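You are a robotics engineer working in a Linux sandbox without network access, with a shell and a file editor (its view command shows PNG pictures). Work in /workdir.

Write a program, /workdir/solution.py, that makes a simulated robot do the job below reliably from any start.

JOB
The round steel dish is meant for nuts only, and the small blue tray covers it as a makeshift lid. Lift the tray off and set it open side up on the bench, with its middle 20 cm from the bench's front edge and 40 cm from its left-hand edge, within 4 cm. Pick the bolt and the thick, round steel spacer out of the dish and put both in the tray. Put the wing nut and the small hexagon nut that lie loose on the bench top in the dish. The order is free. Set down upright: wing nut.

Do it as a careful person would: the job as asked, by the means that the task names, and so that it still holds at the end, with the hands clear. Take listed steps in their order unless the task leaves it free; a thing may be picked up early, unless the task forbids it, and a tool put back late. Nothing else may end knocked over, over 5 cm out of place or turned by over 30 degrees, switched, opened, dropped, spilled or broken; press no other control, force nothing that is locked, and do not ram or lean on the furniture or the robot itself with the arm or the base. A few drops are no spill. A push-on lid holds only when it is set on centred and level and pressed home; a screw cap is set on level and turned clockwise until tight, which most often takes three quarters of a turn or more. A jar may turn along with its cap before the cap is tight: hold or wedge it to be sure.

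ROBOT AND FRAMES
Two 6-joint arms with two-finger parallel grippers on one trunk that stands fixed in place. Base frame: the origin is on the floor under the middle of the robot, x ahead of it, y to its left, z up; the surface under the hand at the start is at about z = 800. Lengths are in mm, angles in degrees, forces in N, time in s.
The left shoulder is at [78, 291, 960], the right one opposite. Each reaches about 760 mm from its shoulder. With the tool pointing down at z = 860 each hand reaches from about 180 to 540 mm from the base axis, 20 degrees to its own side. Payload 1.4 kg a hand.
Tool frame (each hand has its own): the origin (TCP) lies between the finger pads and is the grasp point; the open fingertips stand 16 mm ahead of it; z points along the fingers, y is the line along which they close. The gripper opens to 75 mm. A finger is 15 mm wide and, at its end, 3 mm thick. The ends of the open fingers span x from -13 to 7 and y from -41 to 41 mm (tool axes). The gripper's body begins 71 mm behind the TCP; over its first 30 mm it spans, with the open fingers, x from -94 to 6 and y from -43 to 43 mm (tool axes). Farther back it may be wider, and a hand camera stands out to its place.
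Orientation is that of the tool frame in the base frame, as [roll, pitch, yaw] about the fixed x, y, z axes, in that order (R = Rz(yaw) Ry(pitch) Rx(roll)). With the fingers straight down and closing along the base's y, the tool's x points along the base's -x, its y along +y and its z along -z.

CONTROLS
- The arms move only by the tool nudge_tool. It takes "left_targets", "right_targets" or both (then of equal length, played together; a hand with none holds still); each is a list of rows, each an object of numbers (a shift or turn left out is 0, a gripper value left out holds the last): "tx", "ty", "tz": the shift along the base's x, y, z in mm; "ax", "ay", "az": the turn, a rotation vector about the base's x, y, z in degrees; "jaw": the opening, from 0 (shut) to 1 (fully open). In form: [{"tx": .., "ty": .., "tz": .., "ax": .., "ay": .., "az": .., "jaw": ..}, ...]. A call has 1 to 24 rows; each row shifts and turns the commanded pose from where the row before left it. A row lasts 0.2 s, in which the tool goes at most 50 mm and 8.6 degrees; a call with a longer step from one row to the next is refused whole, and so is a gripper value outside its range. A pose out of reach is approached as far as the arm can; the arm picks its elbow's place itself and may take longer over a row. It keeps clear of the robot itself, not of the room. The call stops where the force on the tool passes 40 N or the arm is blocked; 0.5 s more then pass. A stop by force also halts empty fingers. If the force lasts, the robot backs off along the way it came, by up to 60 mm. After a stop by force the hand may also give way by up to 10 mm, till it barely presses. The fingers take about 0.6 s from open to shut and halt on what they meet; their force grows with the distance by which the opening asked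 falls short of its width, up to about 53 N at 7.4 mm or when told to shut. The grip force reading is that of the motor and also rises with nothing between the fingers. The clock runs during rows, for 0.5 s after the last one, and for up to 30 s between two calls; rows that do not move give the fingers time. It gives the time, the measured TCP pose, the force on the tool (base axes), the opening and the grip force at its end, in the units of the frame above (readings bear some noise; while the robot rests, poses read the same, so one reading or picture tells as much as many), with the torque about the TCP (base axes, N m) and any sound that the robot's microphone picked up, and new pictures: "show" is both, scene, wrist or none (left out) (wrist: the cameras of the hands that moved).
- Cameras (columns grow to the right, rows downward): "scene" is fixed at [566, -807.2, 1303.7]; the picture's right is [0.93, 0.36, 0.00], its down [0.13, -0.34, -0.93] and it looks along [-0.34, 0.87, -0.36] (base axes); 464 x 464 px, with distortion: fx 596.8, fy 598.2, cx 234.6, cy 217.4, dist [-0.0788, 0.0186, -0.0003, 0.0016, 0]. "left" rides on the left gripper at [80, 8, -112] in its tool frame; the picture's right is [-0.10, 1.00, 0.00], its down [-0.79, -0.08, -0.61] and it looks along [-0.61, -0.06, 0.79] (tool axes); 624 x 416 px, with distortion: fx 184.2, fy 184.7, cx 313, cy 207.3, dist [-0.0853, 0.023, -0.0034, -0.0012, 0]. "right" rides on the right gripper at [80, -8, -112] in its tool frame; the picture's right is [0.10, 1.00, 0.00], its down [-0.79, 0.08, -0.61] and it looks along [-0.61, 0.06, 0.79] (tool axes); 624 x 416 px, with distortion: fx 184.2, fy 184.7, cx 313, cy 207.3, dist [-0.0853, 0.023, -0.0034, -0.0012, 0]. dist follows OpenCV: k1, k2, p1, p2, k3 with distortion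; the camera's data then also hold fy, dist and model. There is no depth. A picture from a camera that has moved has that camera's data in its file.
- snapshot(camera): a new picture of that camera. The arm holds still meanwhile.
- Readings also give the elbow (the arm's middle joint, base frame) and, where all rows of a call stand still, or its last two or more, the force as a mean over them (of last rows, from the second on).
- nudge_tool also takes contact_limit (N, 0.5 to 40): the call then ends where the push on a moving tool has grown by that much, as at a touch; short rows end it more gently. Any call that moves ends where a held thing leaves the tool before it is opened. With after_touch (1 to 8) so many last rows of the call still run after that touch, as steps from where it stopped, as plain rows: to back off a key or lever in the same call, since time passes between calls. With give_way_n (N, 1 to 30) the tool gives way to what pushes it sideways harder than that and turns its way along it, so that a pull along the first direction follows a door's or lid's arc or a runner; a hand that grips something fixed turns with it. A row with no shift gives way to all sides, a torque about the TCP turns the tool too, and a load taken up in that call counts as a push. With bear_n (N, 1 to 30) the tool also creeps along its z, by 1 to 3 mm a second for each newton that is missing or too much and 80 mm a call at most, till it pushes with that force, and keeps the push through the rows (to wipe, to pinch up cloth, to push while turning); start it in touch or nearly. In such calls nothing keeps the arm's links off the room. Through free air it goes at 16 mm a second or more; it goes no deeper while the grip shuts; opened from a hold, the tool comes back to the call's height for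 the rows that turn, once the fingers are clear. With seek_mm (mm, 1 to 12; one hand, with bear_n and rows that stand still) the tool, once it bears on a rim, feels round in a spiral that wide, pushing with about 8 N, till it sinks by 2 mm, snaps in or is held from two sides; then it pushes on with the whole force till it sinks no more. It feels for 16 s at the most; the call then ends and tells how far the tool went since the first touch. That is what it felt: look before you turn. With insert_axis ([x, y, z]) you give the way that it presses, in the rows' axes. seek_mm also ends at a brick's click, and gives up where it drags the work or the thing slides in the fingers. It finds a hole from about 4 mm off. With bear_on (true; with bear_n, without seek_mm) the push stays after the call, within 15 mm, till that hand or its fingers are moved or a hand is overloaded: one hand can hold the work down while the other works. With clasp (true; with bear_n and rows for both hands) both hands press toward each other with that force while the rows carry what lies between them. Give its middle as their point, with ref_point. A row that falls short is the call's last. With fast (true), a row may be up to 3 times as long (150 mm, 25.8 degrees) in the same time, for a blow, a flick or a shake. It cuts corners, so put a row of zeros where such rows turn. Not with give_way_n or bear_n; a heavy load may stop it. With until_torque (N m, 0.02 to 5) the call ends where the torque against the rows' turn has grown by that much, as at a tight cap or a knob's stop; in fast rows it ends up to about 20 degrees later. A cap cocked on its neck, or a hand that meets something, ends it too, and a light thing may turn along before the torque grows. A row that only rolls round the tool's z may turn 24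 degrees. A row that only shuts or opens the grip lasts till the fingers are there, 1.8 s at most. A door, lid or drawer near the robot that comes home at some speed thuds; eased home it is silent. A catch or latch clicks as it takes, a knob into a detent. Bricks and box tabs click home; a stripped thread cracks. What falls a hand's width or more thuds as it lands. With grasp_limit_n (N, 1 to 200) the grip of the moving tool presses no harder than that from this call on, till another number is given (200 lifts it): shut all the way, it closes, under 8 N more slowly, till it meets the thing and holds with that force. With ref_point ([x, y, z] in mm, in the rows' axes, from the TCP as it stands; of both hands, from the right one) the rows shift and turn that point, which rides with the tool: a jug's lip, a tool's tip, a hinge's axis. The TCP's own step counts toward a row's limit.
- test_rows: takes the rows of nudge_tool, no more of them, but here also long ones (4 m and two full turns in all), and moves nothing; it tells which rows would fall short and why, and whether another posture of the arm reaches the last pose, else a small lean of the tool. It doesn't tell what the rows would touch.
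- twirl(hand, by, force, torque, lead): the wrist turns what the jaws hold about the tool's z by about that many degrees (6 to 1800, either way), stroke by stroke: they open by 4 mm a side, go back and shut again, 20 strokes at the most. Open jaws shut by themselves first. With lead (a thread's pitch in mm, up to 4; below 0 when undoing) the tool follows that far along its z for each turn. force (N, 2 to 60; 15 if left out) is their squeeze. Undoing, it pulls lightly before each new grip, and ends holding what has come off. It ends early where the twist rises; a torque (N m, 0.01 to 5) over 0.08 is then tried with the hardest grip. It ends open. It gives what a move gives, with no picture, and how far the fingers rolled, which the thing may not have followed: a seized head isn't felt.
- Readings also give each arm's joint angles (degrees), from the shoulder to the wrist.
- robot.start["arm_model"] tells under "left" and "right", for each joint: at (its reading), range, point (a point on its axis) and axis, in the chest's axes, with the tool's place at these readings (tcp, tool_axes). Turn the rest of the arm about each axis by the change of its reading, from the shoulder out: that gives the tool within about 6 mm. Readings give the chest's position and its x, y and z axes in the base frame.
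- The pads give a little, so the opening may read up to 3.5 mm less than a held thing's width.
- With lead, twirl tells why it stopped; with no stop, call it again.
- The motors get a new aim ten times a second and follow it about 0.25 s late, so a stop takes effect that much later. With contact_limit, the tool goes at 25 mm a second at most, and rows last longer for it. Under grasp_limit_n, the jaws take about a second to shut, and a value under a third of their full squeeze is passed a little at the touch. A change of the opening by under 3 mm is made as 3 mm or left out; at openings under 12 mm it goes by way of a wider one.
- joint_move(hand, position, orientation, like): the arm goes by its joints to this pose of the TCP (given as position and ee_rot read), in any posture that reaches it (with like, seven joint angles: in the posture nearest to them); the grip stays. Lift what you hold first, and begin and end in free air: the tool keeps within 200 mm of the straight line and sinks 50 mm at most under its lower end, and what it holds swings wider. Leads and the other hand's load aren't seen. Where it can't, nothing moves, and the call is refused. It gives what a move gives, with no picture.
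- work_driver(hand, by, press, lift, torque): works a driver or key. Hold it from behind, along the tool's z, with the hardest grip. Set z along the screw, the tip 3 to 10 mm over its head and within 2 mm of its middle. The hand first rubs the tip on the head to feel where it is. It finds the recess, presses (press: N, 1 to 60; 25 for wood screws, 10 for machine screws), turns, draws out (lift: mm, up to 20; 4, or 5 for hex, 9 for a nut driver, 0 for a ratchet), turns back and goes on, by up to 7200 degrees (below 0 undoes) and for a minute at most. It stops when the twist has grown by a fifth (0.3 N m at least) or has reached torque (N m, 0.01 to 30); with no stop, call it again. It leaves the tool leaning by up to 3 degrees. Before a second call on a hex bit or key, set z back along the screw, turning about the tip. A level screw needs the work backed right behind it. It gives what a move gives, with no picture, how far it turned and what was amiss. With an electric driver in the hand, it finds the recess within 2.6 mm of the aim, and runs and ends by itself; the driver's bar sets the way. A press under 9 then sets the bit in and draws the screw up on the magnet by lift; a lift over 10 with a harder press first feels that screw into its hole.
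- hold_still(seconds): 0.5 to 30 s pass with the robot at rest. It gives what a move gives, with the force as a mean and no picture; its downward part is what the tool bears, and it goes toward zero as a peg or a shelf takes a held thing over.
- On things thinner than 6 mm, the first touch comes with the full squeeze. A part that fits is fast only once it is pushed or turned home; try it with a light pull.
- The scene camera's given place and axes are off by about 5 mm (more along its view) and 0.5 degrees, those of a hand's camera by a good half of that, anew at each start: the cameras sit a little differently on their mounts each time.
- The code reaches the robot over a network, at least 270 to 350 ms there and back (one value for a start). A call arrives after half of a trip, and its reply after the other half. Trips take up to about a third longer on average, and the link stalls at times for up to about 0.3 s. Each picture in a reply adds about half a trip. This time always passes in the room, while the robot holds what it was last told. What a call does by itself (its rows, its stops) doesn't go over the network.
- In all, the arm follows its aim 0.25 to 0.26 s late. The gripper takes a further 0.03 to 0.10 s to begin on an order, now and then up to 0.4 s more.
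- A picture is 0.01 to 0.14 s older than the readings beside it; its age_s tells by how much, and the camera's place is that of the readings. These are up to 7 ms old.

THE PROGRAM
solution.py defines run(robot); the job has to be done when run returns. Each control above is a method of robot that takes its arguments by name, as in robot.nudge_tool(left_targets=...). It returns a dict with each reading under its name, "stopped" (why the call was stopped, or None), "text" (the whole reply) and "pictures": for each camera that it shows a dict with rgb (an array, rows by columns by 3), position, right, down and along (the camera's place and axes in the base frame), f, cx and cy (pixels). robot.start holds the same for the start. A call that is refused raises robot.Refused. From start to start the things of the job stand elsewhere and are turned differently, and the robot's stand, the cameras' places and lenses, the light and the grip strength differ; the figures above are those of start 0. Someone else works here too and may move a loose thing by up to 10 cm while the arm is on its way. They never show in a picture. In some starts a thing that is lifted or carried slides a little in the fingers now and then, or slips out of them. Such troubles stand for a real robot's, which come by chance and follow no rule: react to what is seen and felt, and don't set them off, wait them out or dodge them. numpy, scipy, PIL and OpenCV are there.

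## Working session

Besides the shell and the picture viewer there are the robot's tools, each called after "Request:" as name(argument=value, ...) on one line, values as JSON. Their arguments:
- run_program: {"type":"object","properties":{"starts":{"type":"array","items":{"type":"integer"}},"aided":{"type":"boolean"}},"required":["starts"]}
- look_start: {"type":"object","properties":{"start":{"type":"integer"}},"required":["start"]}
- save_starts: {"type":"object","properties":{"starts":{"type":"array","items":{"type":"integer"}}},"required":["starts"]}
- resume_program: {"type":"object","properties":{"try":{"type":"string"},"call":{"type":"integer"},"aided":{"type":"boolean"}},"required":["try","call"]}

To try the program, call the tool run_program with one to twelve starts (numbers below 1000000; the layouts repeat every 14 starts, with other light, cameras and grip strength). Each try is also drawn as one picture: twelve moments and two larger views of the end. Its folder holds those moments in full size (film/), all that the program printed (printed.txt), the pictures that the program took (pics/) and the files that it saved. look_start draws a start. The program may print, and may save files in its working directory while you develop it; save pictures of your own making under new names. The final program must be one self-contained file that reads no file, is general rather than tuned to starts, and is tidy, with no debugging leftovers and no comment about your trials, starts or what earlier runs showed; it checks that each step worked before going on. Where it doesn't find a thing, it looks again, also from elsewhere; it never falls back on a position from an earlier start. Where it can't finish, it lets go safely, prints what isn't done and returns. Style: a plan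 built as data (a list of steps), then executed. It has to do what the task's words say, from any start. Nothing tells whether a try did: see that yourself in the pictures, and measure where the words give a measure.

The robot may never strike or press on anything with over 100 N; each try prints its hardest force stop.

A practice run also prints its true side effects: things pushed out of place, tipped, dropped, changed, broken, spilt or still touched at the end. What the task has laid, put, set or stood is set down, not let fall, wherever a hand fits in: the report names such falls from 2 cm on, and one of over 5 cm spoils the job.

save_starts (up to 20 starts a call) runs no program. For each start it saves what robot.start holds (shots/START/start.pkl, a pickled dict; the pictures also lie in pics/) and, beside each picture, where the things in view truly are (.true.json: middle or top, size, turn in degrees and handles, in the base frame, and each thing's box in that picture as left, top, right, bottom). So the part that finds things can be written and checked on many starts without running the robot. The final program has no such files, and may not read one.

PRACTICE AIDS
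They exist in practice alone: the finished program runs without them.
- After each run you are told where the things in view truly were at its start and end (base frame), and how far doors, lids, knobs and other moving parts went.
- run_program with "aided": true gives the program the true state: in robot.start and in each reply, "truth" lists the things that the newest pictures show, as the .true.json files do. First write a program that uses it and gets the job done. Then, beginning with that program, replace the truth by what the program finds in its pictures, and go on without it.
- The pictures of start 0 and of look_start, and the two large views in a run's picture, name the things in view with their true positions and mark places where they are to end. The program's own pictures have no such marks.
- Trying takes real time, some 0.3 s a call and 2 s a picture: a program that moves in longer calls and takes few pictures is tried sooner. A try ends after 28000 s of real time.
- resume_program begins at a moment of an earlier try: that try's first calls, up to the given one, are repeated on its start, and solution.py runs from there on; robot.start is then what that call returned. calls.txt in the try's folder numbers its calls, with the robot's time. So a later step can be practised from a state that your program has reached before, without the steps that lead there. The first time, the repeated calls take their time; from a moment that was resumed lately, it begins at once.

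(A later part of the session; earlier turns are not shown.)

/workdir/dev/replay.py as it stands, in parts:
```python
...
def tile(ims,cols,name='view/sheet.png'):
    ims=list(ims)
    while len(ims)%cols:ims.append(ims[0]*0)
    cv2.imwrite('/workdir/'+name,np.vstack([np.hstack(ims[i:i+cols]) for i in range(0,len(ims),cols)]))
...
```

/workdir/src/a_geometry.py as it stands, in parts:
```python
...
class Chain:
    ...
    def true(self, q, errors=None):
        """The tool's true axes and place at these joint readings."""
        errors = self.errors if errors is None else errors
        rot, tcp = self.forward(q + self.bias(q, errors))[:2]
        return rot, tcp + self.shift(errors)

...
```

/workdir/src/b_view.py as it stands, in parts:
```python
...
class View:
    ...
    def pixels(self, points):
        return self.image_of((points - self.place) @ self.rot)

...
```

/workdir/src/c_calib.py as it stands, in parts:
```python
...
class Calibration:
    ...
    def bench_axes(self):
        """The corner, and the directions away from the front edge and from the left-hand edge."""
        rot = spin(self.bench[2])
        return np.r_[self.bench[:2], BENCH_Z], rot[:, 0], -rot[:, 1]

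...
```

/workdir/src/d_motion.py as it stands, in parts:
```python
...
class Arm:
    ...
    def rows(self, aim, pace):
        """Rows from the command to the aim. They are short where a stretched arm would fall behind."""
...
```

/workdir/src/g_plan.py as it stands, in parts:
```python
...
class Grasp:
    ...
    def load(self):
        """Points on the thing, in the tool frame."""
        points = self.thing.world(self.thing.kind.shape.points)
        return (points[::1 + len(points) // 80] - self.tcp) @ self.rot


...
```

```bash
cd /workdir && cat src/g_plan.py src/h_job.py dev/stub.py dev/recorder.py dev/replay.py dev/build.sh
```

```text
# ---------------------------------------------------------------- planning

LEANS = np.arange(0.0, 36, 5)
CARRY_Z = 854.0  # what is carried clears the dish's rim at this height
CROSS_Z = 876.0  # the empty hand clears everything on the bench at this height
PAD = np.array([0.0, 0.0, 12.0])  # the part of the fingers that takes things


def hand_points(gap):
    """Points on the fingers, the gripper's body and its camera, in the tool frame."""
    z = np.r_[TIP, 13, 9, 4, -2, -10, -19, -28, -40, -55]
    front, thickness = (np.interp(-z, -FINGER[:, 0], FINGER[:, k]) for k in (1, 2))
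    fingers = [np.c_[FINGER_BACK + part * (front - FINGER_BACK), side * (gap / 2 + (1 - part) * thickness), z]
               for side in (-1, 1) for part in (0, 0.5, 1)]
    body, camera = grid([-94, -45, 6], [-43, 0, 43], [-71]), grid([58, 102], [-28, 28], [-92, -132])
    return np.concatenate(fingers + [body, camera])


class Room:
    """Tells how far points are, sideways, from whatever stands as high as they are."""

    CORNER, CELL, SIZE = np.array([0, -640, BENCH_Z]), np.array([2, 2, 4]), np.array([440, 640, 24])
    STAND = (168, 872)  # how far ahead and how high the robot's own stand reaches

    def __init__(self, tops, calibration):
        floor = grid(*(self.CORNER[k] + self.CELL[k] * np.arange(self.SIZE[k]) for k in (0, 1)), [BENCH_Z])
        depth, inward = calibration.bench_coordinates(floor).T
        unsurveyed = (depth > 470) | ((depth > 380) & (inward < -50))
        heights = np.select([unsurveyed, floor[:, 0] < self.STAND[0]], [np.inf, self.STAND[1]]).reshape(self.SIZE[:2])
        np.maximum.at(heights, self.cells(tops)[:2], tops[:, 2] + 2)
        levels = self.CORNER[2] + self.CELL[2] * np.arange(self.SIZE[2])
        self.free = np.stack([cv2.distanceTransform((heights < z).astype(np.uint8), cv2.DIST_L2, 5) for z in levels], -1)

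    def cells(self, points):
        return tuple(np.moveaxis(((points - self.CORNER) / self.CELL).round().astype(int).clip(0, self.SIZE - 1), -1, 0))

    def strain(self, chain, rot, tcp, points, rise, wanted=9.0):
        """What these poses cost, for crowding the points of the hand and for nearing the joints' ends."""
        margin = np.minimum(chain.inverse(rot, tcp)[1], chain.inverse(rot, tcp + rise[..., None] * UP)[1])
        cost, ok = np.full(len(tcp), np.inf), margin > 0
        clearance = self.CELL[0] * self.free[self.cells(tcp[ok, None] + points @ rot[ok].swapaxes(1, 2))].min(1) - 1
        cost[ok] = np.where(clearance < 1, np.inf, 1.5 * (6 - margin[ok]).clip(0) + 80 * (1 - clearance / wanted).clip(0) ** 2)
        return cost


@dataclass
class Grasp:
    """A pose of a hand at a thing."""

    arm: Arm
    thing: Thing
    grip: Grip
    gap: float
    rot: np.ndarray
    tcp: np.ndarray
    cost: float

    def q(self, rise=0.0):
        return self.arm.chain.inverse(self.rot, self.tcp + rise * UP)[0]

    def is_below(self, rot, tcp):
        """Whether a hand in this pose hovers over the grasp."""
        return np.linalg.norm((tcp - self.tcp)[:2]) < 12 and np.linalg.norm(turn_vector(rot @ self.rot.T)) < 17

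    def load(self):
        """Points on the thing, in the tool frame."""
        points = self.thing.world(self.thing.kind.shape.points)
        return (points[::1 + len(points) // 80] - self.tcp) @ self.rot


def grasps(arms, thing, room):
    """All ways to take a thing and lift it, the best first."""
    found = []
    for arm, grip, (spare, penalty) in itertools.product(arms, thing.kind.grips, ((20, 0), (13, 6), (7, 25))):
        heading, lean, roll = grid(grip.headings, LEANS, thing.kind.rolls).T
        rot, gap, at = attitude(thing.yaw + heading, lean, roll), grip.width + spare, thing.world(grip.at)
        points = hand_points(gap)
        tcp = at - rot @ PAD
        tcp[:, 2] += at[2] - lowest(rot, tcp, points)
        rise = np.full(len(tcp), max(CARRY_Z - thing.place[2], 22))
        cost = room.strain(arm.chain, rot, tcp, points, rise) + grip.cost + penalty + 0.7 * lean + 2 * np.abs(roll)
        cost += 0.04 * np.abs(arm.chain.inverse(rot, tcp)[0] - arm.q).sum(1)
        found += [Grasp(arm, thing, grip, gap, rot[k], tcp[k], cost[k]) for k in np.flatnonzero(np.isfinite(cost))]
    return sorted(found, key=lambda grasp: grasp.cost)


def best_drop(grasp, spots, costs, room, near=None):
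    """The grasp, turned and shifted so as to set its thing down on the best of the spots."""
    index, angle = grid(np.arange(len(spots)), steps(170, 10)).T
    index, thing = index.astype(int), grasp.thing
    rot, tcp = spin(angle) @ grasp.rot, spots[index] + spin(angle) @ (grasp.tcp - thing.place)
    gap = grasp.grip.width + 11
    points = np.r_[hand_points(gap), grasp.load()]
    wanted = 9.0 if thing.kind.walls is None else 20.0
    cost = room.strain(grasp.arm.chain, rot, tcp, points, CARRY_Z - spots[index, 2], wanted) + costs[index] + 0.06 * np.abs(angle)
    if near is not None:
        cost += np.linalg.norm(tcp - near.tcp, axis=1).clip(0, 30) / 3 + np.linalg.norm(rot - near.rot, axis=(1, 2)) * 10
    k = cost.argmin()
    return Grasp(grasp.arm, Thing(thing.kind, spots[index[k]], thing.yaw + angle[k]), grasp.grip, gap, rot[k], tcp[k], cost[k])


def best_transfer(arms, thing, spots, costs, room):
    """The grasp and the drop that cost least together, or None."""
    best, least, tried = None, np.inf, set()
    for grasp in grasps(arms, thing, room):
        if grasp.cost > least - 3:
            break
        key = (grasp.arm.hand, grasp.grip, thing.kind.period and tuple(grasp.rot[:2, 1].round(2)), tuple(grasp.rot[2].round(2)))
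        if key not in tried:
            tried.add(key)
            drop = best_drop(grasp, spots, costs, room)
            if grasp.cost + drop.cost < least:
                best, least = (grasp, drop), grasp.cost + drop.cost
    return best


def vantage(arm, point, room, swing=0.0):
    """Joint readings from which the hand's camera sees the point well, and their cost."""
    heading = bearing(point - arm.chain.points[0]) + swing
    aside, lean, off_axis, distance = grid(steps(45, 15), LEANS, np.arange(5, 46, 5), np.arange(170, 380, 20)).T
    rot = attitude(heading + aside, lean)
    sight = attitude(heading + aside, lean + off_axis)[..., 2]
    tcp = point - distance[:, None] * sight - rot @ CAMERA
    points = hand_points(FULL_GAP)
    cost = room.strain(arm.chain, rot, tcp, points, np.zeros(len(tcp)))
    cost += distance / 4 + (lean + off_axis) / 2 + (off_axis - 15).clip(0) + np.abs(aside) / 2
    cost[lowest(rot, tcp, points) < CROSS_Z] = np.inf
    k = cost.argmin()
    return arm.chain.inverse(rot[k], tcp[k])[0], cost[k]


# ---------------------------------------------------------------- the job


@dataclass(frozen=True)
class Step:
    """Take a thing and set it down in a container, or on the bench at a mark."""

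    thing: str
    into: str = None
    mark: tuple = None  # from the bench's front edge and from its left-hand edge

    def __str__(self):
        return f"the {self.thing} into the {self.into}" if self.into else f"the {self.thing} onto the bench"


PLAN = [
    Step("tray", mark=(200, 400)),
    Step("bolt", into="tray"),
    Step("spacer", into="tray"),
    Step("hexagon nut", into="dish"),
    Step("wing nut", into="dish"),
]

# Stances: reach, degrees inward, height, the camera's turn outward and the lean.
PARK = (270, -25, 990, 0, 0)
SURVEY = [(280, 20, 990, 20, 0), (260, 30, 970, 30, 0), (380, 25, 930, -70, 0),
          (380, 25, 930, 60, 0), (490, 20, 930, 0, 25), (260, 25, 930, 25, 0)]
HOVER = 28.0  # the last look at a thing is taken from this far above the grasp
ATTEMPTS = 4


class Job:
    def __init__(self, robot):
        self.arms = [Arm(robot, hand) for hand in HANDS]
        self.arm = None  # the one over the bench
        self.calibration = Calibration([arm.chain for arm in self.arms])
        self.things, self.clutter = {}, np.zeros((0, 3))

    # ------------------------------------------------------------ moving and looking

    def room(self, without=None):
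        solids = [thing.solid() for name, thing in self.things.items() if name != without]
        return Room(np.concatenate([self.clutter] + solids), self.calibration)

    def park(self):
        if self.arm:
            self.arm.travel(self.arm.stance(*PARK), hand_points(FULL_GAP), CROSS_Z + 20, gap=FULL_GAP)
        self.arm = None

    def bring(self, arm, q, gap):
        """Bring an empty hand to these joint readings, with the other one out of the way."""
        if arm is not self.arm:
            self.park()
        self.arm = arm
        arm.travel(q, hand_points(FULL_GAP), CROSS_Z, gap=gap)

    def look(self):
        view = self.arm.look()
        self.calibration.update(view)
        return view

    def inspect(self, point, swings=(-30, 30)):
        """Pictures of a place from several sides."""
        room, views = self.room(), []
        for swing in swings:
            options = [(*vantage(arm, point, room, swing), arm) for arm in self.arms]
            q, cost, arm = min(options, key=lambda option: option[1] - 25 * (option[2] is self.arm))
            if np.isfinite(cost):
                self.bring(arm, q, FULL_GAP)
                views.append(self.look())
        return views

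    def survey(self):
        """Look over the bench with both hands, and learn the arms' errors from the pictures."""
        for arm in self.arms:
            arm.go([arm.stance(*PARK)], gap=FULL_GAP)
        for arm in self.arms:
            for stance in SURVEY:
                arm.go([arm.stance(*stance)], pace=25)
                arm.call([{"tx": 0.0}] * 2)
                self.calibration.add(arm.look(), partners=12)
            arm.go([arm.stance(*SURVEY[0]), arm.stance(*PARK)])
        if not self.calibration.begin():
            raise Trouble("the bench's corner is not in sight")
        for name in ("tray", "dish", "wing nut", "hexagon nut"):
            self.spot(name, self.calibration.views)

    def seek(self, name):
        """Look for a thing where it was last seen, in the dish and the tray, and then all over the bench."""
        corner, back, right = self.calibration.bench_axes()
        places = [self.things[known].place for known in dict.fromkeys((name, "dish", "tray")) if known in self.things]
        places += [corner + depth * back + inward * right for depth in (100, 270) for inward in (100, 300, 500)]
        self.things.pop(name, None)
        for place in places:
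            if self.spot(name, self.inspect(place), place, 170):
                return
        raise Trouble(f"the {name} is not in sight")

    # ------------------------------------------------------------ picking and placing

    def target(self, step):
        if step.into:
            return self.things[step.into].place
        corner, back, right = self.calibration.bench_axes()
        return corner + step.mark[0] * back + step.mark[1] * right

    def spots(self, step):
        """Where the thing may be set down, and what each spot costs."""
        if step.into:
            container = self.things[step.into]
            offsets = container.kind.spots
            leaves_room = 0.3 * np.abs(np.linalg.norm(offsets, axis=1) - 24)
            return container.world(offsets + container.kind.floor * UP), leaves_room
        offsets = disc(18, 6)
        return self.target(step) + offsets, 0.8 * np.linalg.norm(offsets, axis=1)

    def is_done(self, step):
        thing = self.things.get(step.thing)
        if thing is None or thing.kind is not KINDS[step.thing][0]:
            return False
        if step.into:
            return step.into in self.things and self.things[step.into].holds(thing.place)
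        return np.linalg.norm(thing.place - self.target(step)) < 30

    def pick(self, step):
        """Hover over the thing till a look from there confirms it, then take it."""
        name, hovering = step.thing, False
        for _ in range(6):
            transfer = best_transfer(self.arms, self.things[name], *self.spots(step), self.room(without=name))
            if transfer is None:
                raise Trouble(f"there is no clear way to move {step}")
            grasp = transfer[0]
            if hovering and grasp.arm is self.arm and grasp.is_below(*self.arm.pose()):
                break
            self.bring(grasp.arm, grasp.q(HOVER), grasp.gap)
            hovering = self.spot(name, [self.look()], grasp.thing.place, 15)
            if not hovering:
                self.seek(name)
        else:
            raise Trouble(f"the {name} does not stay where it is seen")
        arm = self.arm
        arm.go([grasp.q(HOVER - 5)], pace=8, gap=grasp.gap)
        arm.settle(grasp.q(HOVER - 5))
        arm.go([grasp.q()], pace=5, free=False)
        arm.grip(0)
        self.check_hold(grasp)
        return grasp

    def check_hold(self, grasp):
        if not max(0.6, grasp.grip.width - 5) < self.arm.gap < grasp.grip.width + 4:
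            raise Trouble(f"the fingers do not hold the {grasp.thing.kind.name}")

    def place(self, step, grasp):
        """Carry the held thing over its spot, look once more, set it down and let go."""
        arm, name = self.arm, step.thing
        points = np.r_[hand_points(grasp.gap), grasp.load()]
        arm.go([grasp.q(20)], pace=5)
        self.check_hold(grasp)
        drop = None
        for _ in range(3):
            new = best_drop(grasp, *self.spots(step), self.room(without=name), drop)
            if not np.isfinite(new.cost):
                raise Trouble(f"there is no room for {step}")
            settled, drop = drop is not None and np.linalg.norm(new.tcp - drop.tcp) < 12, new
            if settled:
                break
            arm.travel(drop.q(CARRY_Z - drop.thing.place[2]), points, CARRY_Z, pace=20)
            self.check_hold(grasp)
            if step.into:
                self.spot(step.into, [self.look()], self.target(step), 120)
        arm.go([drop.q(20)], pace=10)
        arm.settle(drop.q(20), within=2)
        arm.go([drop.q(-3)], pace=4, free=False)
        self.check_hold(grasp)
        arm.grip(drop.gap)
        self.things[name] = drop.thing
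        arm.go([drop.q(HOVER + 10)], pace=8)

    def let_go(self):
        """Open the fingers a little and lift them clear."""
        arm = self.arm
        arm.grip(min(FULL_GAP, arm.gap + 12))
        arm.go([arm.raised(arm.q, hand_points(arm.gap), CARRY_Z + 10)], pace=8)

    def carry_out(self, step):
        for _ in range(ATTEMPTS):
            for name in filter(None, (step.into, step.thing)):
                if name not in self.things:
                    self.seek(name)
            if self.is_done(step):
                return
            try:
                self.place(step, self.pick(step))
                if not self.spot(step.thing, [self.look()], self.things[step.thing].place, 15):
                    self.seek(step.thing)
            except Trouble as trouble:
                print(f"Moving {step}: {trouble}")
                self.let_go()
                self.seek(step.thing)

    def review(self, plan):
        """Look at everything again, and tell which steps do not hold."""
        for container in ("tray", "dish"):
            views = self.inspect(self.things[container].place)
            for name in [container] + [step.thing for step in plan if step.into == container]:
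                if name not in self.things or not self.spot(name, views, self.things[name].place, 15):
                    self.seek(name)
        return [step for step in plan if not self.is_done(step)]


def run(robot):
    job = JOB(robot)
    job.survey()
    undone = PLAN
    for _ in range(2):
        for step in undone:
            job.carry_out(step)
        undone = job.review(PLAN)
        if not undone:
            break
    job.park()
    print("Not done:", *undone) if undone else print("All done.")


TRUE_NAME={'tray':'fuse tray','dish':'steel parts dish','bolt':'bolt','spacer':'steel spacer','hexagon nut':'nut','wing nut':'wing nut'}
class JOB(Job):
    def __init__(s,robot):
        super().__init__(robot);s.robot=robot
    def spot(s,name,views,near=None,radius=None):
        T=s.robot.truth;note('spot',name,len(views),near,radius)
        if (TRUE_NAME[name],True) not in T:return False
        t=T[(TRUE_NAME[name],True)];top=T[('workbench top',False)]['top'];corner,back,right=s.calibration.bench_axes()
        p=corner+np.c_[back,-right,UP]@(np.r_[t['centre'][:2],t['foot_top_z'][0]]-[top[0]-260,top[1]+300,800])
        if near is not None and np.linalg.norm((p-near)[:2])>radius:print('  not near',name,t);return False
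        if t['tilt']>3:print('  tilted',t)
        yaw=t['yaw']
        if name=='bolt':yaw=min((yaw,yaw+180),key=lambda y:abs(wrap(y-(s.things['bolt'].yaw if 'bolt' in s.things else 90))))
        s.things[name]=Thing(KINDS[name][0],p,yaw);return True
    def pick(s,step):
        g=super().pick(step);print(step,g.arm.hand,Rotation.from_matrix(g.rot@np.diag([-1,1,-1.])).as_euler('ZYX',degrees=True).round(),'gap',s.arm.gap,'miss',s.arm.pose()[1]-g.tcp,'t',s.arm.reply['time_s']);return g


# ---- development recorder
import pickle, time, traceback
LOG = []
class Recorder:
    def __init__(s, robot):
        s._r = robot; s.start = robot.start; s.Refused = robot.Refused; s.truth = {}
        LOG.append(('start', {}, robot.start)); s._keep(robot.start)
    def _keep(s, r):
        for t in r.get('truth', []) or []:
            s.truth[(t['name'], 'centre' in t)] = t
    def __getattr__(s, name):
        f = getattr(s._r, name)
        def g(**kw):
            r = f(**kw); LOG.append((name, kw, r)); s._keep(r); return r
        return g
def note(*a):
    LOG.append(('note', {}, a))
_run = run
def run(robot):
    np.set_printoptions(linewidth=200, suppress=True, precision=2)
    try:
        _run(Recorder(robot))
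    except Exception:
        traceback.print_exc()
    finally:
        pickle.dump(LOG, open('log.pkl', 'wb'))
import sys,pickle,time,os
def lib(*files):
    src=''.join(open('/workdir/src/'+f).read() for f in files);exec(compile(src,'lib','exec'),globals())
lib('a_geometry.py','b_view.py','c_calib.py')
np.set_printoptions(linewidth=200,suppress=True,precision=2)
def load(run):
    L=pickle.load(open(f'/workdir/runs/{run}/log.pkl','rb'));st=L[0][2]
    ch={h:Chain(st,h) for h in HANDS};cal=Calibration(list(ch.values()));last=st;out={};T={}
    for i,(n,k,r) in enumerate(L):
        if n=='note':continue
        for t in r.get('truth',[]):T[(t['name'],'centre' in t)]=t
        if 'left_position' in r:last=r
        if n=='snapshot':
            v=View({**last,'pictures':r['pictures']},ch[k['camera']]);v.truth=dict(T);v.index=i;out[i]=v
            if len(out)<=12:
                cal.add(v,12)
                if len(out)==12:cal.begin()
            else:cal.update(v)
    return cal,out
def crop(v,centre,half,scale,curves=()):
    c=v.pixels(np.array(centre,float));M=np.array([[scale,0,half*scale-c[0]*scale],[0,scale,half*scale-c[1]*scale]])
    im=cv2.warpAffine(v.rgb[...,::-1],M,(2*half*scale,)*2,flags=cv2.INTER_CUBIC)
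    for P in curves:
        for p in v.pixels(P)@M[:,:2].T+M[:,2]:cv2.circle(im,tuple(np.round(p*16).astype(int)),16,(0,0,255),-1,cv2.LINE_AA,4)
    cv2.putText(im,str(v.index),(4,16),0,0.55,(0,255,255),1);return im
def tile(ims,cols,name='view/sheet.png'):
    ims=list(ims)
    while len(ims)%cols:ims.append(ims[0]*0)
    cv2.imwrite('/workdir/'+name,np.vstack([np.hstack(ims[i:i+cols]) for i in range(0,len(ims),cols)]))
if __name__=='__main__':
    t=time.time();cal,V=load(sys.argv[1]);print(time.time()-t,cal.bench)
    for c in cal.chains:print(c.errors)
    for i,v in V.items():print(i,v.chain.hand,v.q[2].round(),v.slack)
    cal.sift=None;pickle.dump((cal,V),open('/workdir/view/%s.pkl'%sys.argv[1],'wb'))
#!/bin/bash
# usage: build.sh files...  (appends recorder)
cd /workdir; cat "$@" dev/recorder.py > solution.py; python3 -m py_compile solution.py
```

```bash
cd /workdir && ls runs/009_start0 runs/009_start13 && cat runs/009_start0/printed.txt | head -40 && cat runs/009_start13/printed.txt && cat > dev/trace.py <<'EOF'
import sys,pickle,numpy as np
np.set_printoptions(linewidth=200,suppress=True,precision=1)
L=pickle.load(open(f'/workdir/runs/{sys.argv[1]}/log.pkl','rb'));a,b=int(sys.argv[2]),int(sys.argv[3])
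for i,(n,k,r) in enumerate(L):
    if not a<=i<b:continue
    if n=='note':print(i,'note',*r);continue
    if n=='snapshot':print(i,'snap',k['camera']);continue
    if n=='start':continue
    h='left' if 'left_targets' in k else 'right';rows=k.get(h+'_targets',[])
    print(i,h[0],len(rows),'jaw',rows[0].get('jaw') and round(rows[0]['jaw']*75,1),'t',r['time_s'],np.array(r[h+'_position']),np.array(r[h+'_ee_rot']),'F',np.array(r[h+'_contact_force']),'gap',r[h+'_finger_gap'],r[h+'_gripper_force'],r['stopped'] or '')
EOF
python3 dev/trace.py 009_start0 40 100
```

```text
runs/009_start0:
calls.txt
film
film.png
log.pkl
pics
printed.txt
solution.py

runs/009_start13:
calls.txt
film
film.png
log.pkl
pics
printed.txt
solution.py
Moving the tray onto the bench: the fingers do not hold the tray
Moving the tray onto the bench: the fingers do not hold the tray
Moving the tray onto the bench: the fingers do not hold the tray
Moving the tray onto the bench: the fingers do not hold the tray
Traceback (most recent call last):
  File "solution.py", line 1117, in run
    _run(Recorder(robot))
    ~~~~^^^^^^^^^^^^^^^^^
  File "solution.py", line 1070, in run
    job.carry_out(step)
    ~~~~~~~~~~~~~^^^^^^
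  File "solution.py", line 1042, in carry_out
    self.seek(name)
    ~~~~~~~~~^^^^^^
  File "solution.py", line 950, in seek
    raise Trouble(f"the {name} is not in sight")
<run_path>.Trouble: the bolt is not in sight
the tray onto the bench left [-90. -30.   0.] gap 1.8 miss [ 0.81 -0.22 -0.26] t 86.9
the bolt into the tray left [-90. -35.   0.] gap 8.3 miss [-1.82 -1.33 -2.42] t 127.1
the spacer into the tray left [-75. -35.   0.] gap 20.8 miss [ 1.07 -0.53  2.38] t 166.9
the hexagon nut into the dish left [  3. -15.   0.] gap 15.1 miss [ 1.13 -0.3   1.25] t 194.0
Moving the wing nut into the dish: the fingers do not hold the wing nut
the wing nut into the dish left [  5. -20.  -7.] gap 11.2 miss [ 0.03 -0.29  0.33] t 246.5
  not near wing nut {'name': 'wing nut', 'centre': [571.0, 52.0, 824.0], 'size': [38.0, 12.0, 19.0], 'yaw': -158.0, 'tilt': 0, 'foot_top_z': [814.0, 833.0]}
All done.
40 r 11 jaw None t 74.1 [ 305.4 -414.7  989.3] [-179.6    0.3  154.8] F [ 4.3 -1.6  2.3] gap 75.0 0.1 
41 note spot tray 12 None None
42 note spot dish 12 None None
43 note spot wing nut 12 None None
44 note spot hexagon nut 12 None None
45 l 17 jaw 23.0 t 80.2 [297.7  70.7 895.3] [179.2  -0.6  88.8] F [-1.7  1.9 -0.2] gap 23.0 0.0 
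46 snap left
47 note spot tray 1 [325.8  74.6 842. ] 15
48 l 2 jaw 23.0 t 82.9 [296.8  70.6 889.1] [179.2  -0.8  88.5] F [0.2 0.8 3. ] gap 23.0 0.0 
49 l 5 jaw None t 84.8 [296.2  70.9 864.4] [179.3  -0.8  88.4] F [-1.   0.   1.1] gap 23.0 0.1 
50 l 1 jaw 0.0 t 86.1 [296.4  71.4 864.3] [179.5  -0.7  88.6] F [-0.2  0.1  2. ] gap 0.0 40.6 
51 l 1 jaw 12.0 t 87.4 [296.5  71.5 863.6] [179.4  -0.8  88.3] F [-0.2  0.3  0.9] gap 12.0 0.1 
52 l 4 jaw None t 89.1 [296.6  70.9 881.4] [179.3  -0.6  88.2] F [ 2.6 -2.8 -1.3] gap 12.0 0.1 
53 l 5 jaw 75.0 t 91.2 [351.7   8.6 902.7] [179.   -0.2 108.1] F [-3.9  4.7  0.1] gap 74.8 0.0 
54 snap left
55 l 10 jaw 75.0 t 95.1 [393.5  61.4 899.2] [178.9   0.3 167.9] F [-3.1  2.   0.1] gap 74.8 0.0 
56 snap left
57 note spot tray 2 [325.6  75.4 842. ] 170
58 l 13 jaw 23.0 t 99.8 [296.1  69.8 889.9] [179.4  -1.5  88.6] F [ 3.1 -2.6 -0.1] gap 23.6 0.0 
59 snap left
60 note spot tray 1 [324.6  74.1 842. ] 15
61 l 1 jaw 23.0 t 102.1 [297.   69.7 887.7] [179.1  -1.   88.5] F [ 4.6 -5.3  0.2] gap 23.6 0.1 
62 l 6 jaw None t 104.2 [296.1  69.8 864.2] [179.   -1.3  88.5] F [0.  0.9 2.2] gap 23.6 0.0 
63 l 1 jaw 0.0 t 105.5 [296.   70.2 863.8] [179.1  -1.3  88.5] F [-0.6  0.3  1.3] gap 0.0 41.3 
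64 l 1 jaw 12.0 t 106.8 [296.   70.1 863.7] [179.1  -1.3  88.5] F [-1.   0.9  1.1] gap 12.0 0.1 
65 l 4 jaw None t 108.5 [296.3  70.5 880.4] [179.1  -1.2  88.6] F [-0.3 -0.2 -1.7] gap 12.0 0.0 
66 l 5 jaw 75.0 t 110.6 [351.3   7.9 903.3] [178.5  -0.4 107.5] F [-4.8  4.7 -1.6] gap 75.0 0.0 
67 snap left
68 l 10 jaw 75.0 t 114.5 [392.6  59.9 899.8] [178.4   0.5 167.6] F [-1.8  1.3 -0.3] gap 75.0 0.1 
69 snap left
70 note spot tray 2 [324.5  73.9 842. ] 170
71 l 13 jaw 23.0 t 119.2 [298.7  69.9 891.5] [179.2  -1.5  89. ] F [ 2.1 -1.9  0.1] gap 23.2 0.1 
72 snap left
73 note spot tray 1 [324.6  73.1 842. ] 15
74 l 1 jaw 23.0 t 121.5 [296.6  69.9 887.4] [179.   -1.5  88.2] F [ 4.2 -3.8  0.3] gap 23.2 0.2 
75 l 6 jaw None t 123.6 [296.5  69.4 864.7] [179.   -1.2  88.2] F [ 3.1 -3.3  1.6] gap 23.2 0.0 
76 l 1 jaw 0.0 t 124.9 [295.9  69.9 863.6] [179.2  -1.3  88.3] F [-2.2  1.2  0.5] gap 0.0 36.6 
77 l 1 jaw 12.0 t 126.2 [295.9  70.1 863.4] [179.2  -1.4  88.3] F [-1.1  1.2  1. ] gap 12.0 0.0 
78 l 4 jaw None t 127.9 [295.1  70.5 878.7] [179.2  -1.5  88.1] F [ 0.8 -2.1 -2.7] gap 12.0 0.1 
79 l 5 jaw 75.0 t 130.0 [349.1   8.  904.1] [178.5  -0.4 107.4] F [-4.1  6.2 -1. ] gap 75.0 0.2 
80 snap left
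81 l 10 jaw 75.0 t 133.9 [391.6  59.2 899.1] [178.3   0.4 167.2] F [-2.   1.9 -0.3] gap 75.0 0.1 
82 snap left
83 note spot tray 2 [324.9  72.5 842. ] 170
84 l 13 jaw 23.0 t 138.8 [296.9  70.7 888.9] [179.3  -1.6  88.7] F [ 3.4 -2.3  0.8] gap 23.2 0.1 
85 snap left
86 note spot tray 1 [325.5  71.7 842. ] 15
87 l 1 jaw 23.0 t 141.1 [297.   69.6 887.4] [179.   -1.3  88.2] F [ 3.3 -2.5 -0.2] gap 23.2 0.0 
88 l 6 jaw None t 143.2 [297.8  70.5 865. ] [178.8  -1.1  88.2] F [-1.1  0.   3.7] gap 23.2 0.0 
89 l 1 jaw 0.0 t 144.4 [296.7  70.5 864.4] [178.8  -1.1  88.1] F [ 0.9 -0.4  1.4] gap 0.0 39.1 
90 l 1 jaw 12.0 t 145.7 [296.6  70.6 864. ] [178.9  -1.2  88.1] F [-0.7  1.5  0.2] gap 12.0 0.1 
91 l 4 jaw None t 147.4 [296.2  70.9 880.6] [178.9  -1.1  88.1] F [ 0.3 -0.1 -3.1] gap 12.0 0.1 
92 l 5 jaw 75.0 t 149.5 [351.8   6.8 901.1] [178.3  -0.3 107. ] F [ 1.4 -2.3  0.6] gap 75.0 0.0 
93 snap left
94 l 10 jaw 75.0 t 153.4 [391.6  59.3 900.6] [178.2   0.3 167.3] F [-5.3  4.2 -2. ] gap 75.0 0.1 
95 snap left
96 note spot tray 2 [325.5  71.7 842. ] 170
97 l 10 jaw 75.0 t 157.3 [352.   16.5 894.5] [178.8  -1.4 108.1] F [ 1.2 -1.9  0.6] gap 75.0 0.1 
98 snap left
99 l 10 jaw 75.0 t 161.2 [388.   64.4 894.5] [178.1   0.1 167.4] F [-6.   1.6 -1.8] gap 75.0 0.2 
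```

```bash
cd /workdir/dev && python3 replay.py 009_start0 | head -4 && python3 replay.py 009_start13 | head -4 && cd .. && python3 - <<'EOF'
import pickle,numpy as np,cv2
L=pickle.load(open('runs/009_start0/log.pkl','rb'))
print([t for t in L[46][2]['truth'] if 'tray' in t['name'] or 'dish' in t['name'] or 'top' in t['name']])
for i in (50,63,76,89): print(i,[ (t['centre'],t['yaw'],t['tilt']) for t in L[i][2].get('truth',[]) if 'tray' in t['name']])
ims=[cv2.resize(L[i][2]['pictures']['left']['rgb'][...,::-1],None,fx=1.5,fy=1.5,interpolation=cv2.INTER_CUBIC) for i in (46,59)]
cv2.imwrite('view/a.png',np.vstack(ims))
print(L[50][2]['text'])
EOF
```

```text
10.64437985420227 [164.92 314.61  -0.91]
[ 0.17  0.16 -0.35 -0.45 -1.84  1.88  2.11  1.72  3.24  0.04 -0.09  0.27  0.3   0.07  1.38]
[ 0.41  0.11 -0.21 -1.23  2.29  2.96 -2.11 -1.72  6.72  0.05 -0.16 -0.16  0.38  0.26  0.88]
5 left 90.0 [-0.18 -0.05  0.18  0.32  0.    0.18]
11.7302565574646 [288.62 310.77   0.6 ]
[-1.21 -0.53 -0.33  2.49 -0.78 -1.82 -1.89  2.82  2.7  -0.05 -0.29 -0.33  0.44  0.19  1.18]
[-1.38  0.17 -0.06  0.85  2.22 -5.77  1.89 -2.82  2.89  0.18  0.26 -0.02  0.45  0.24  1.95]
5 left 90.0 [-0.04 -0.06  0.04  0.04 -0.08 -0.05]
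[{'name': 'fuse tray', 'centre': [353.0, 70.0, 850.0], 'size': [130.0, 70.0, 16.0], 'yaw': -90.0, 'tilt': 0, 'foot_top_z': [842.0, 858.0]}, {'name': 'workbench top', 'top': [450.0, 10.0, 800.0], 'size': [540.0, 440.0], 'yaw': -90.0}, {'name': 'fuse tray', 'top': [353.0, 70.0, 845.0], 'size': [120.0, 60.0], 'yaw': -90.0}, {'name': 'nut dish', 'top': [353.0, 70.0, 814.0], 'size': [94.0, 94.0], 'yaw': -90.0}, {'name': 'steel parts dish', 'centre': [353.0, 70.0, 821.0], 'size': [150.0, 146.0, 42.0], 'yaw': -90.0, 'tilt': 0, 'foot_top_z': [800.0, 842.0]}]Traceback (most recent call last):
  File "<stdin>", line 4, in <module>
KeyError: 'centre'
```

View /workdir/view/a.png

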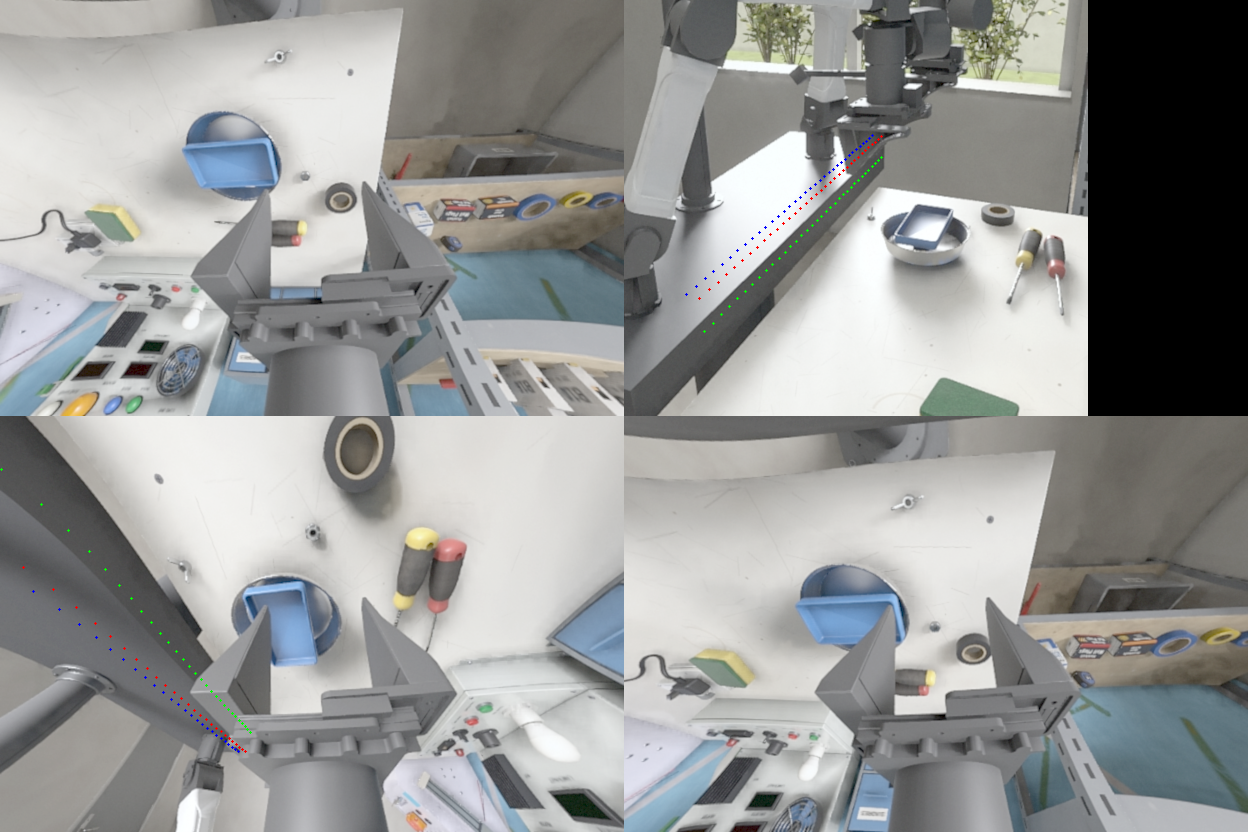

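```bash
cd /workdir/dev && cat > z2.py <<'EOF'
from replay import *
cal,V=pickle.load(open('/workdir/view/%s.pkl'%sys.argv[1],'rb'))
corner,back,right=cal.bench_axes();ims=[]
for i,v in list(V.items())[:12]:
    im=v.rgb[...,::-1].copy()
    for P,c in ((corner+np.arange(0,650,10)[:,None]*right,(0,0,255)),(corner+np.arange(0,400,10)[:,None]*back,(0,0,255))):
        for p in v.pixels(P):cv2.circle(im,tuple(np.round(p*16).astype(int)),16,c,-1,cv2.LINE_AA,4)
    cv2.putText(im,str(i),(4,16),0,0.55,(0,255,255),1);ims.append(im)
tile(ims,3)
EOF
python3 z2.py 009_start0
```

```text
(no output)
```

View /workdir/view/sheet.png

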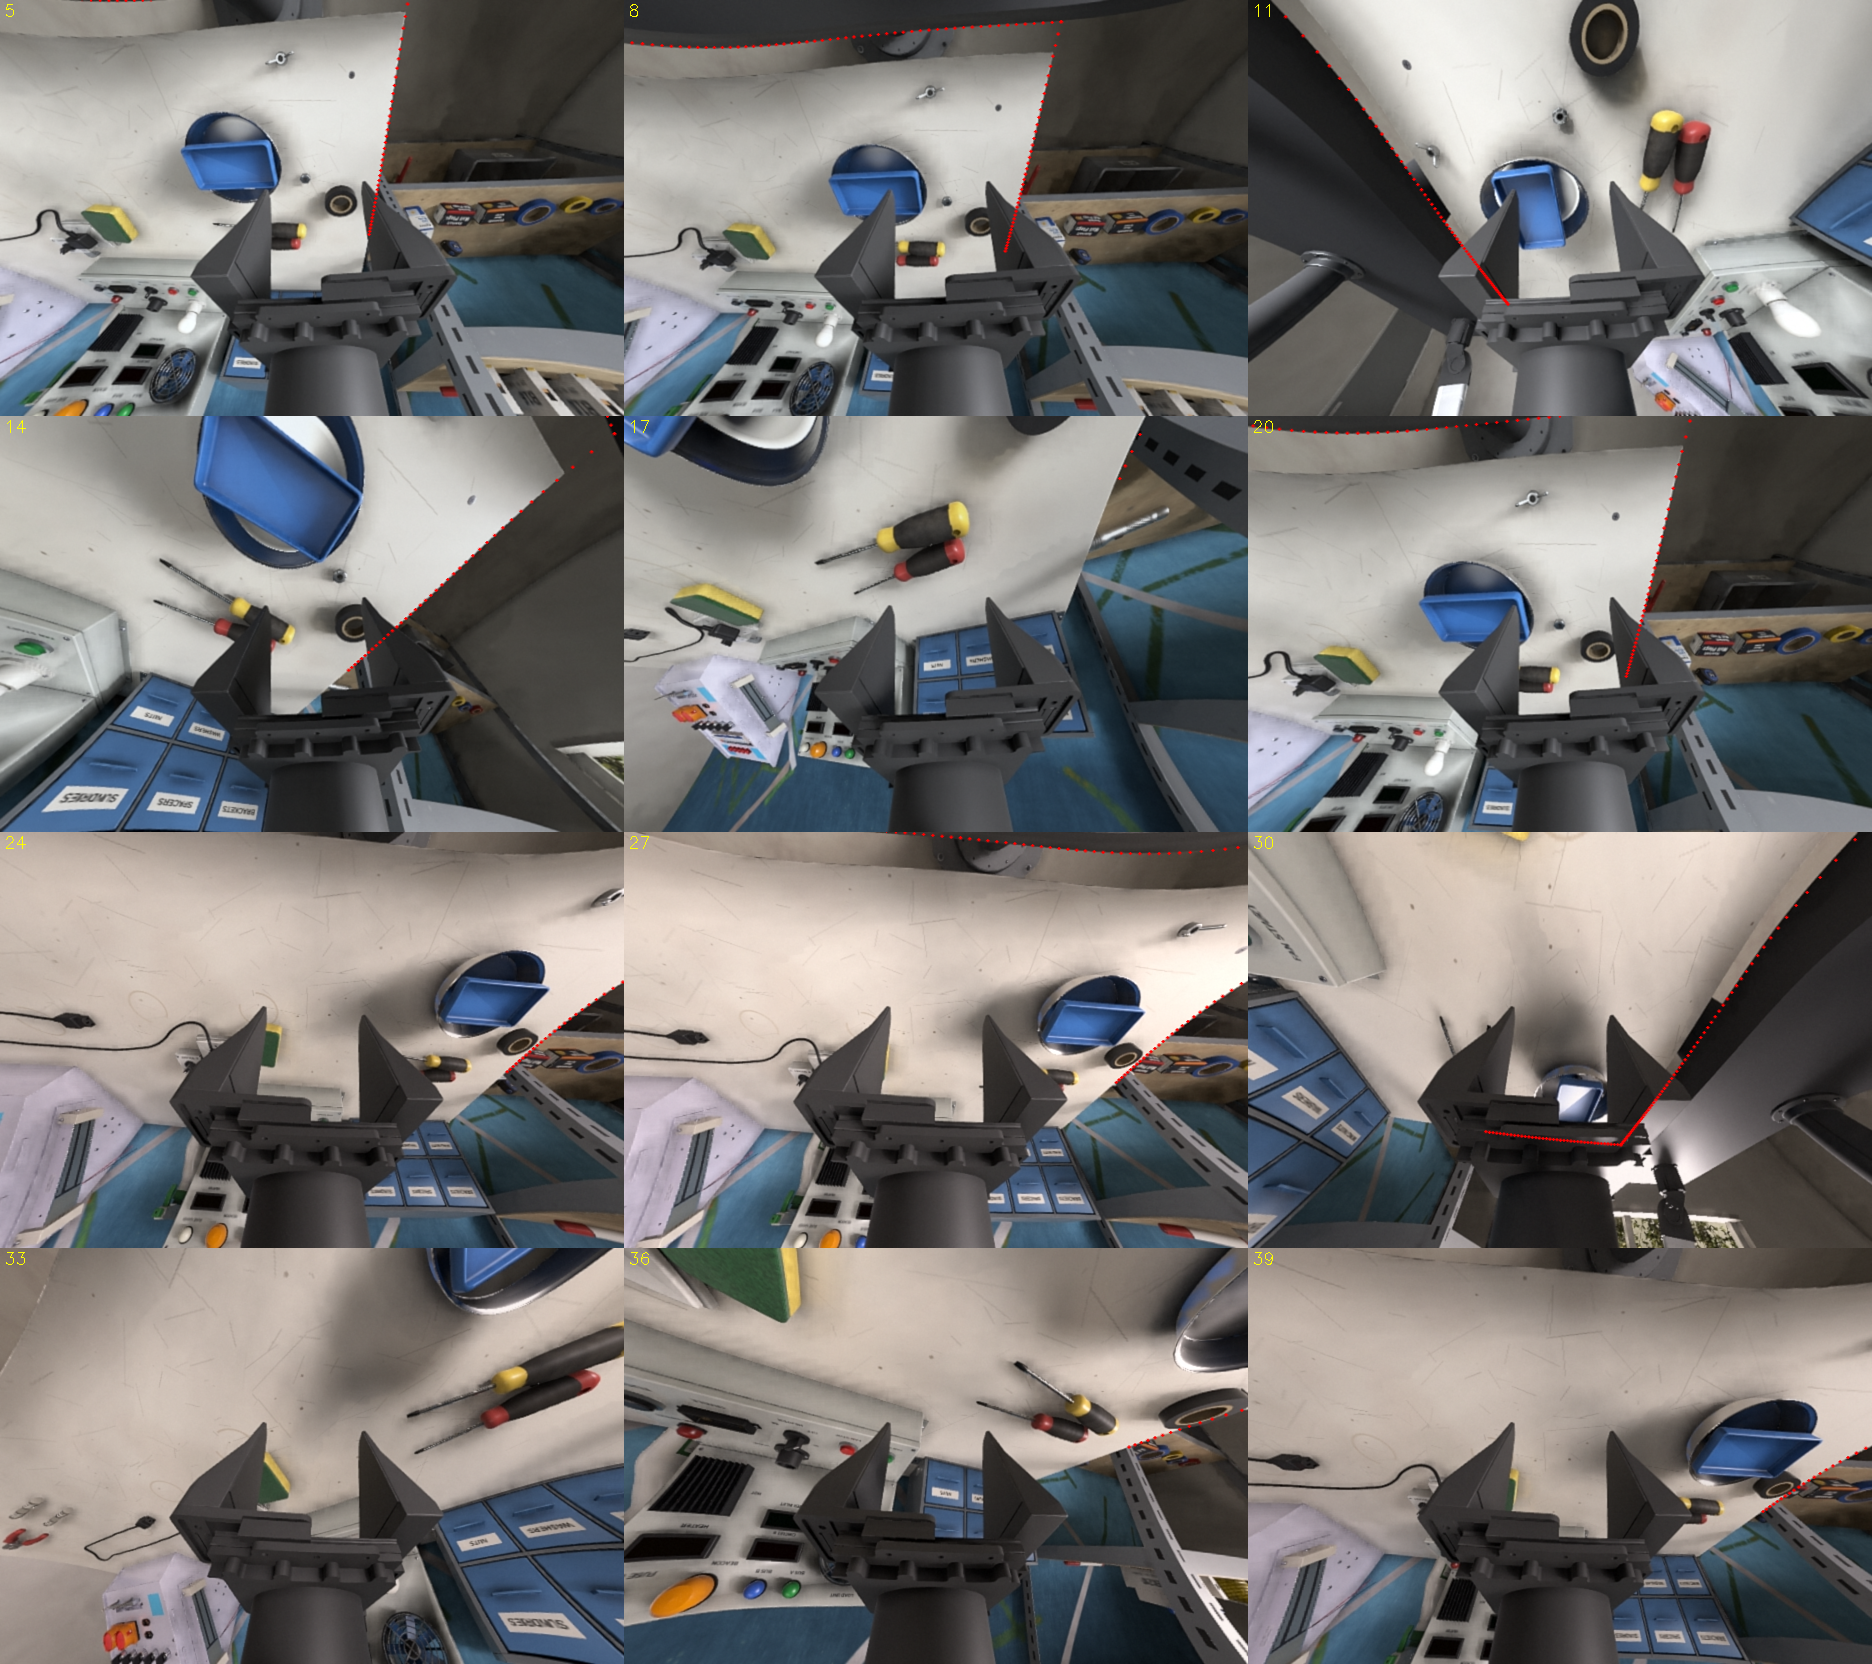

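```bash
cd /workdir && python3 - <<'EOF'
import json,glob
for s in range(20):
    T={}
    for f in glob.glob(f'shots/{s}/pics/*.true.json'):
        d=json.load(open(f))
        d=d if isinstance(d,list) else d.get('things',d)
        for t in d:T[(t['name'],'centre' in t or 'middle' in t)]=t
    g=lambda n:(T[(n,True)].get('centre') or T[(n,True)].get('middle'))[:2]+[T[(n,True)].get('yaw')] if (n,True) in T else None
    top=T[('workbench top',False)]
    print(s,'corner',top['top'][0]-260,top['top'][1]+300,top.get('yaw'),'dish',g('steel parts dish'),'tray',g('fuse tray'),'wing',g('wing nut'),'nut',g('nut'))
EOF
```

```text
0 corner 190.0 310.0 -90.0 dish [353.0, 70.0, -90.0] tray [353.0, 70.0, -90.0] wing [227.0, 158.0, 104.0] nut [403.0, 175.0, 29.0]
1 corner 290.0 210.0 -90.0 dish [418.0, -30.0, -90.0] tray [418.0, -30.0, -90.0] wing [408.0, 139.0, -83.0] nut [478.0, 79.0, -19.0]
2 corner 240.0 260.0 -90.0 dish [424.0, 20.0, -90.0] tray [424.0, 20.0, -90.0] wing [316.0, 159.0, 37.0] nut [368.0, 199.0, 146.0]
3 corner 290.0 260.0 -90.0 dish [434.0, 20.0, -90.0] tray [434.0, 20.0, -90.0] wing [354.0, 183.0, 170.0] nut [368.0, 124.0, -126.0]
4 corner 190.0 260.0 -90.0 dish [373.0, 20.0, -90.0] tray [373.0, 20.0, -90.0] wing [227.0, 156.0, -154.0] nut [255.0, 200.0, -24.0]
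5 corner 240.0 260.0 -90.0 dish [512.0, 20.0, -90.0] tray [512.0, 20.0, -90.0] wing [432.0, 167.0, -31.0] nut [493.0, 187.0, -149.0]
6 corner 190.0 310.0 -90.0 dish [371.0, 70.0, -90.0] tray [371.0, 70.0, -90.0] wing [262.0, 103.0, -23.0] nut [473.0, 125.0, 106.0]
7 corner 290.0 260.0 -90.0 dish [403.0, 20.0, -90.0] tray [403.0, 20.0, -90.0] wing [418.0, 199.0, 177.0] nut [387.0, 166.0, -84.0]
8 corner 240.0 260.0 -90.0 dish [519.0, 20.0, -90.0] tray [519.0, 20.0, -90.0] wing [377.0, 76.0, 73.0] nut [433.0, 211.0, 78.0]
9 corner 240.0 210.0 -90.0 dish [460.0, 5.0, -90.0] tray [460.0, 5.0, -90.0] wing [294.0, 110.0, -82.0] nut [505.0, 112.0, -112.0]
10 corner 340.0 260.0 -90.0 dish [456.0, 20.0, -90.0] tray [456.0, 20.0, -90.0] wing [380.0, 177.0, 180.0] nut [472.0, 168.0, -47.0]
11 corner 190.0 260.0 -90.0 dish [476.0, 20.0, -90.0] tray [476.0, 20.0, -90.0] wing [324.0, 199.0, 86.0] nut [404.0, 199.0, -117.0]
12 corner 190.0 310.0 -90.0 dish [512.0, 70.0, -90.0] tray [512.0, 70.0, -90.0] wing [418.0, 249.0, 147.0] nut [562.0, 178.0, -114.0]
13 corner 290.0 310.0 -90.0 dish [553.0, 70.0, -90.0] tray [553.0, 70.0, -90.0] wing [536.0, 170.0, -163.0] nut [517.0, 212.0, -57.0]
14 corner 190.0 310.0 -90.0 dish [353.0, 70.0, -90.0] tray [353.0, 70.0, -90.0] wing [227.0, 158.0, 104.0] nut [403.0, 175.0, 29.0]
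15 corner 290.0 210.0 -90.0 dish [418.0, -30.0, -90.0] tray [418.0, -30.0, -90.0] wing [408.0, 139.0, -83.0] nut [478.0, 79.0, -19.0]Traceback (most recent call last):
  File "<stdin>", line 9, in <module>
KeyError: ('workbench top', False)
```

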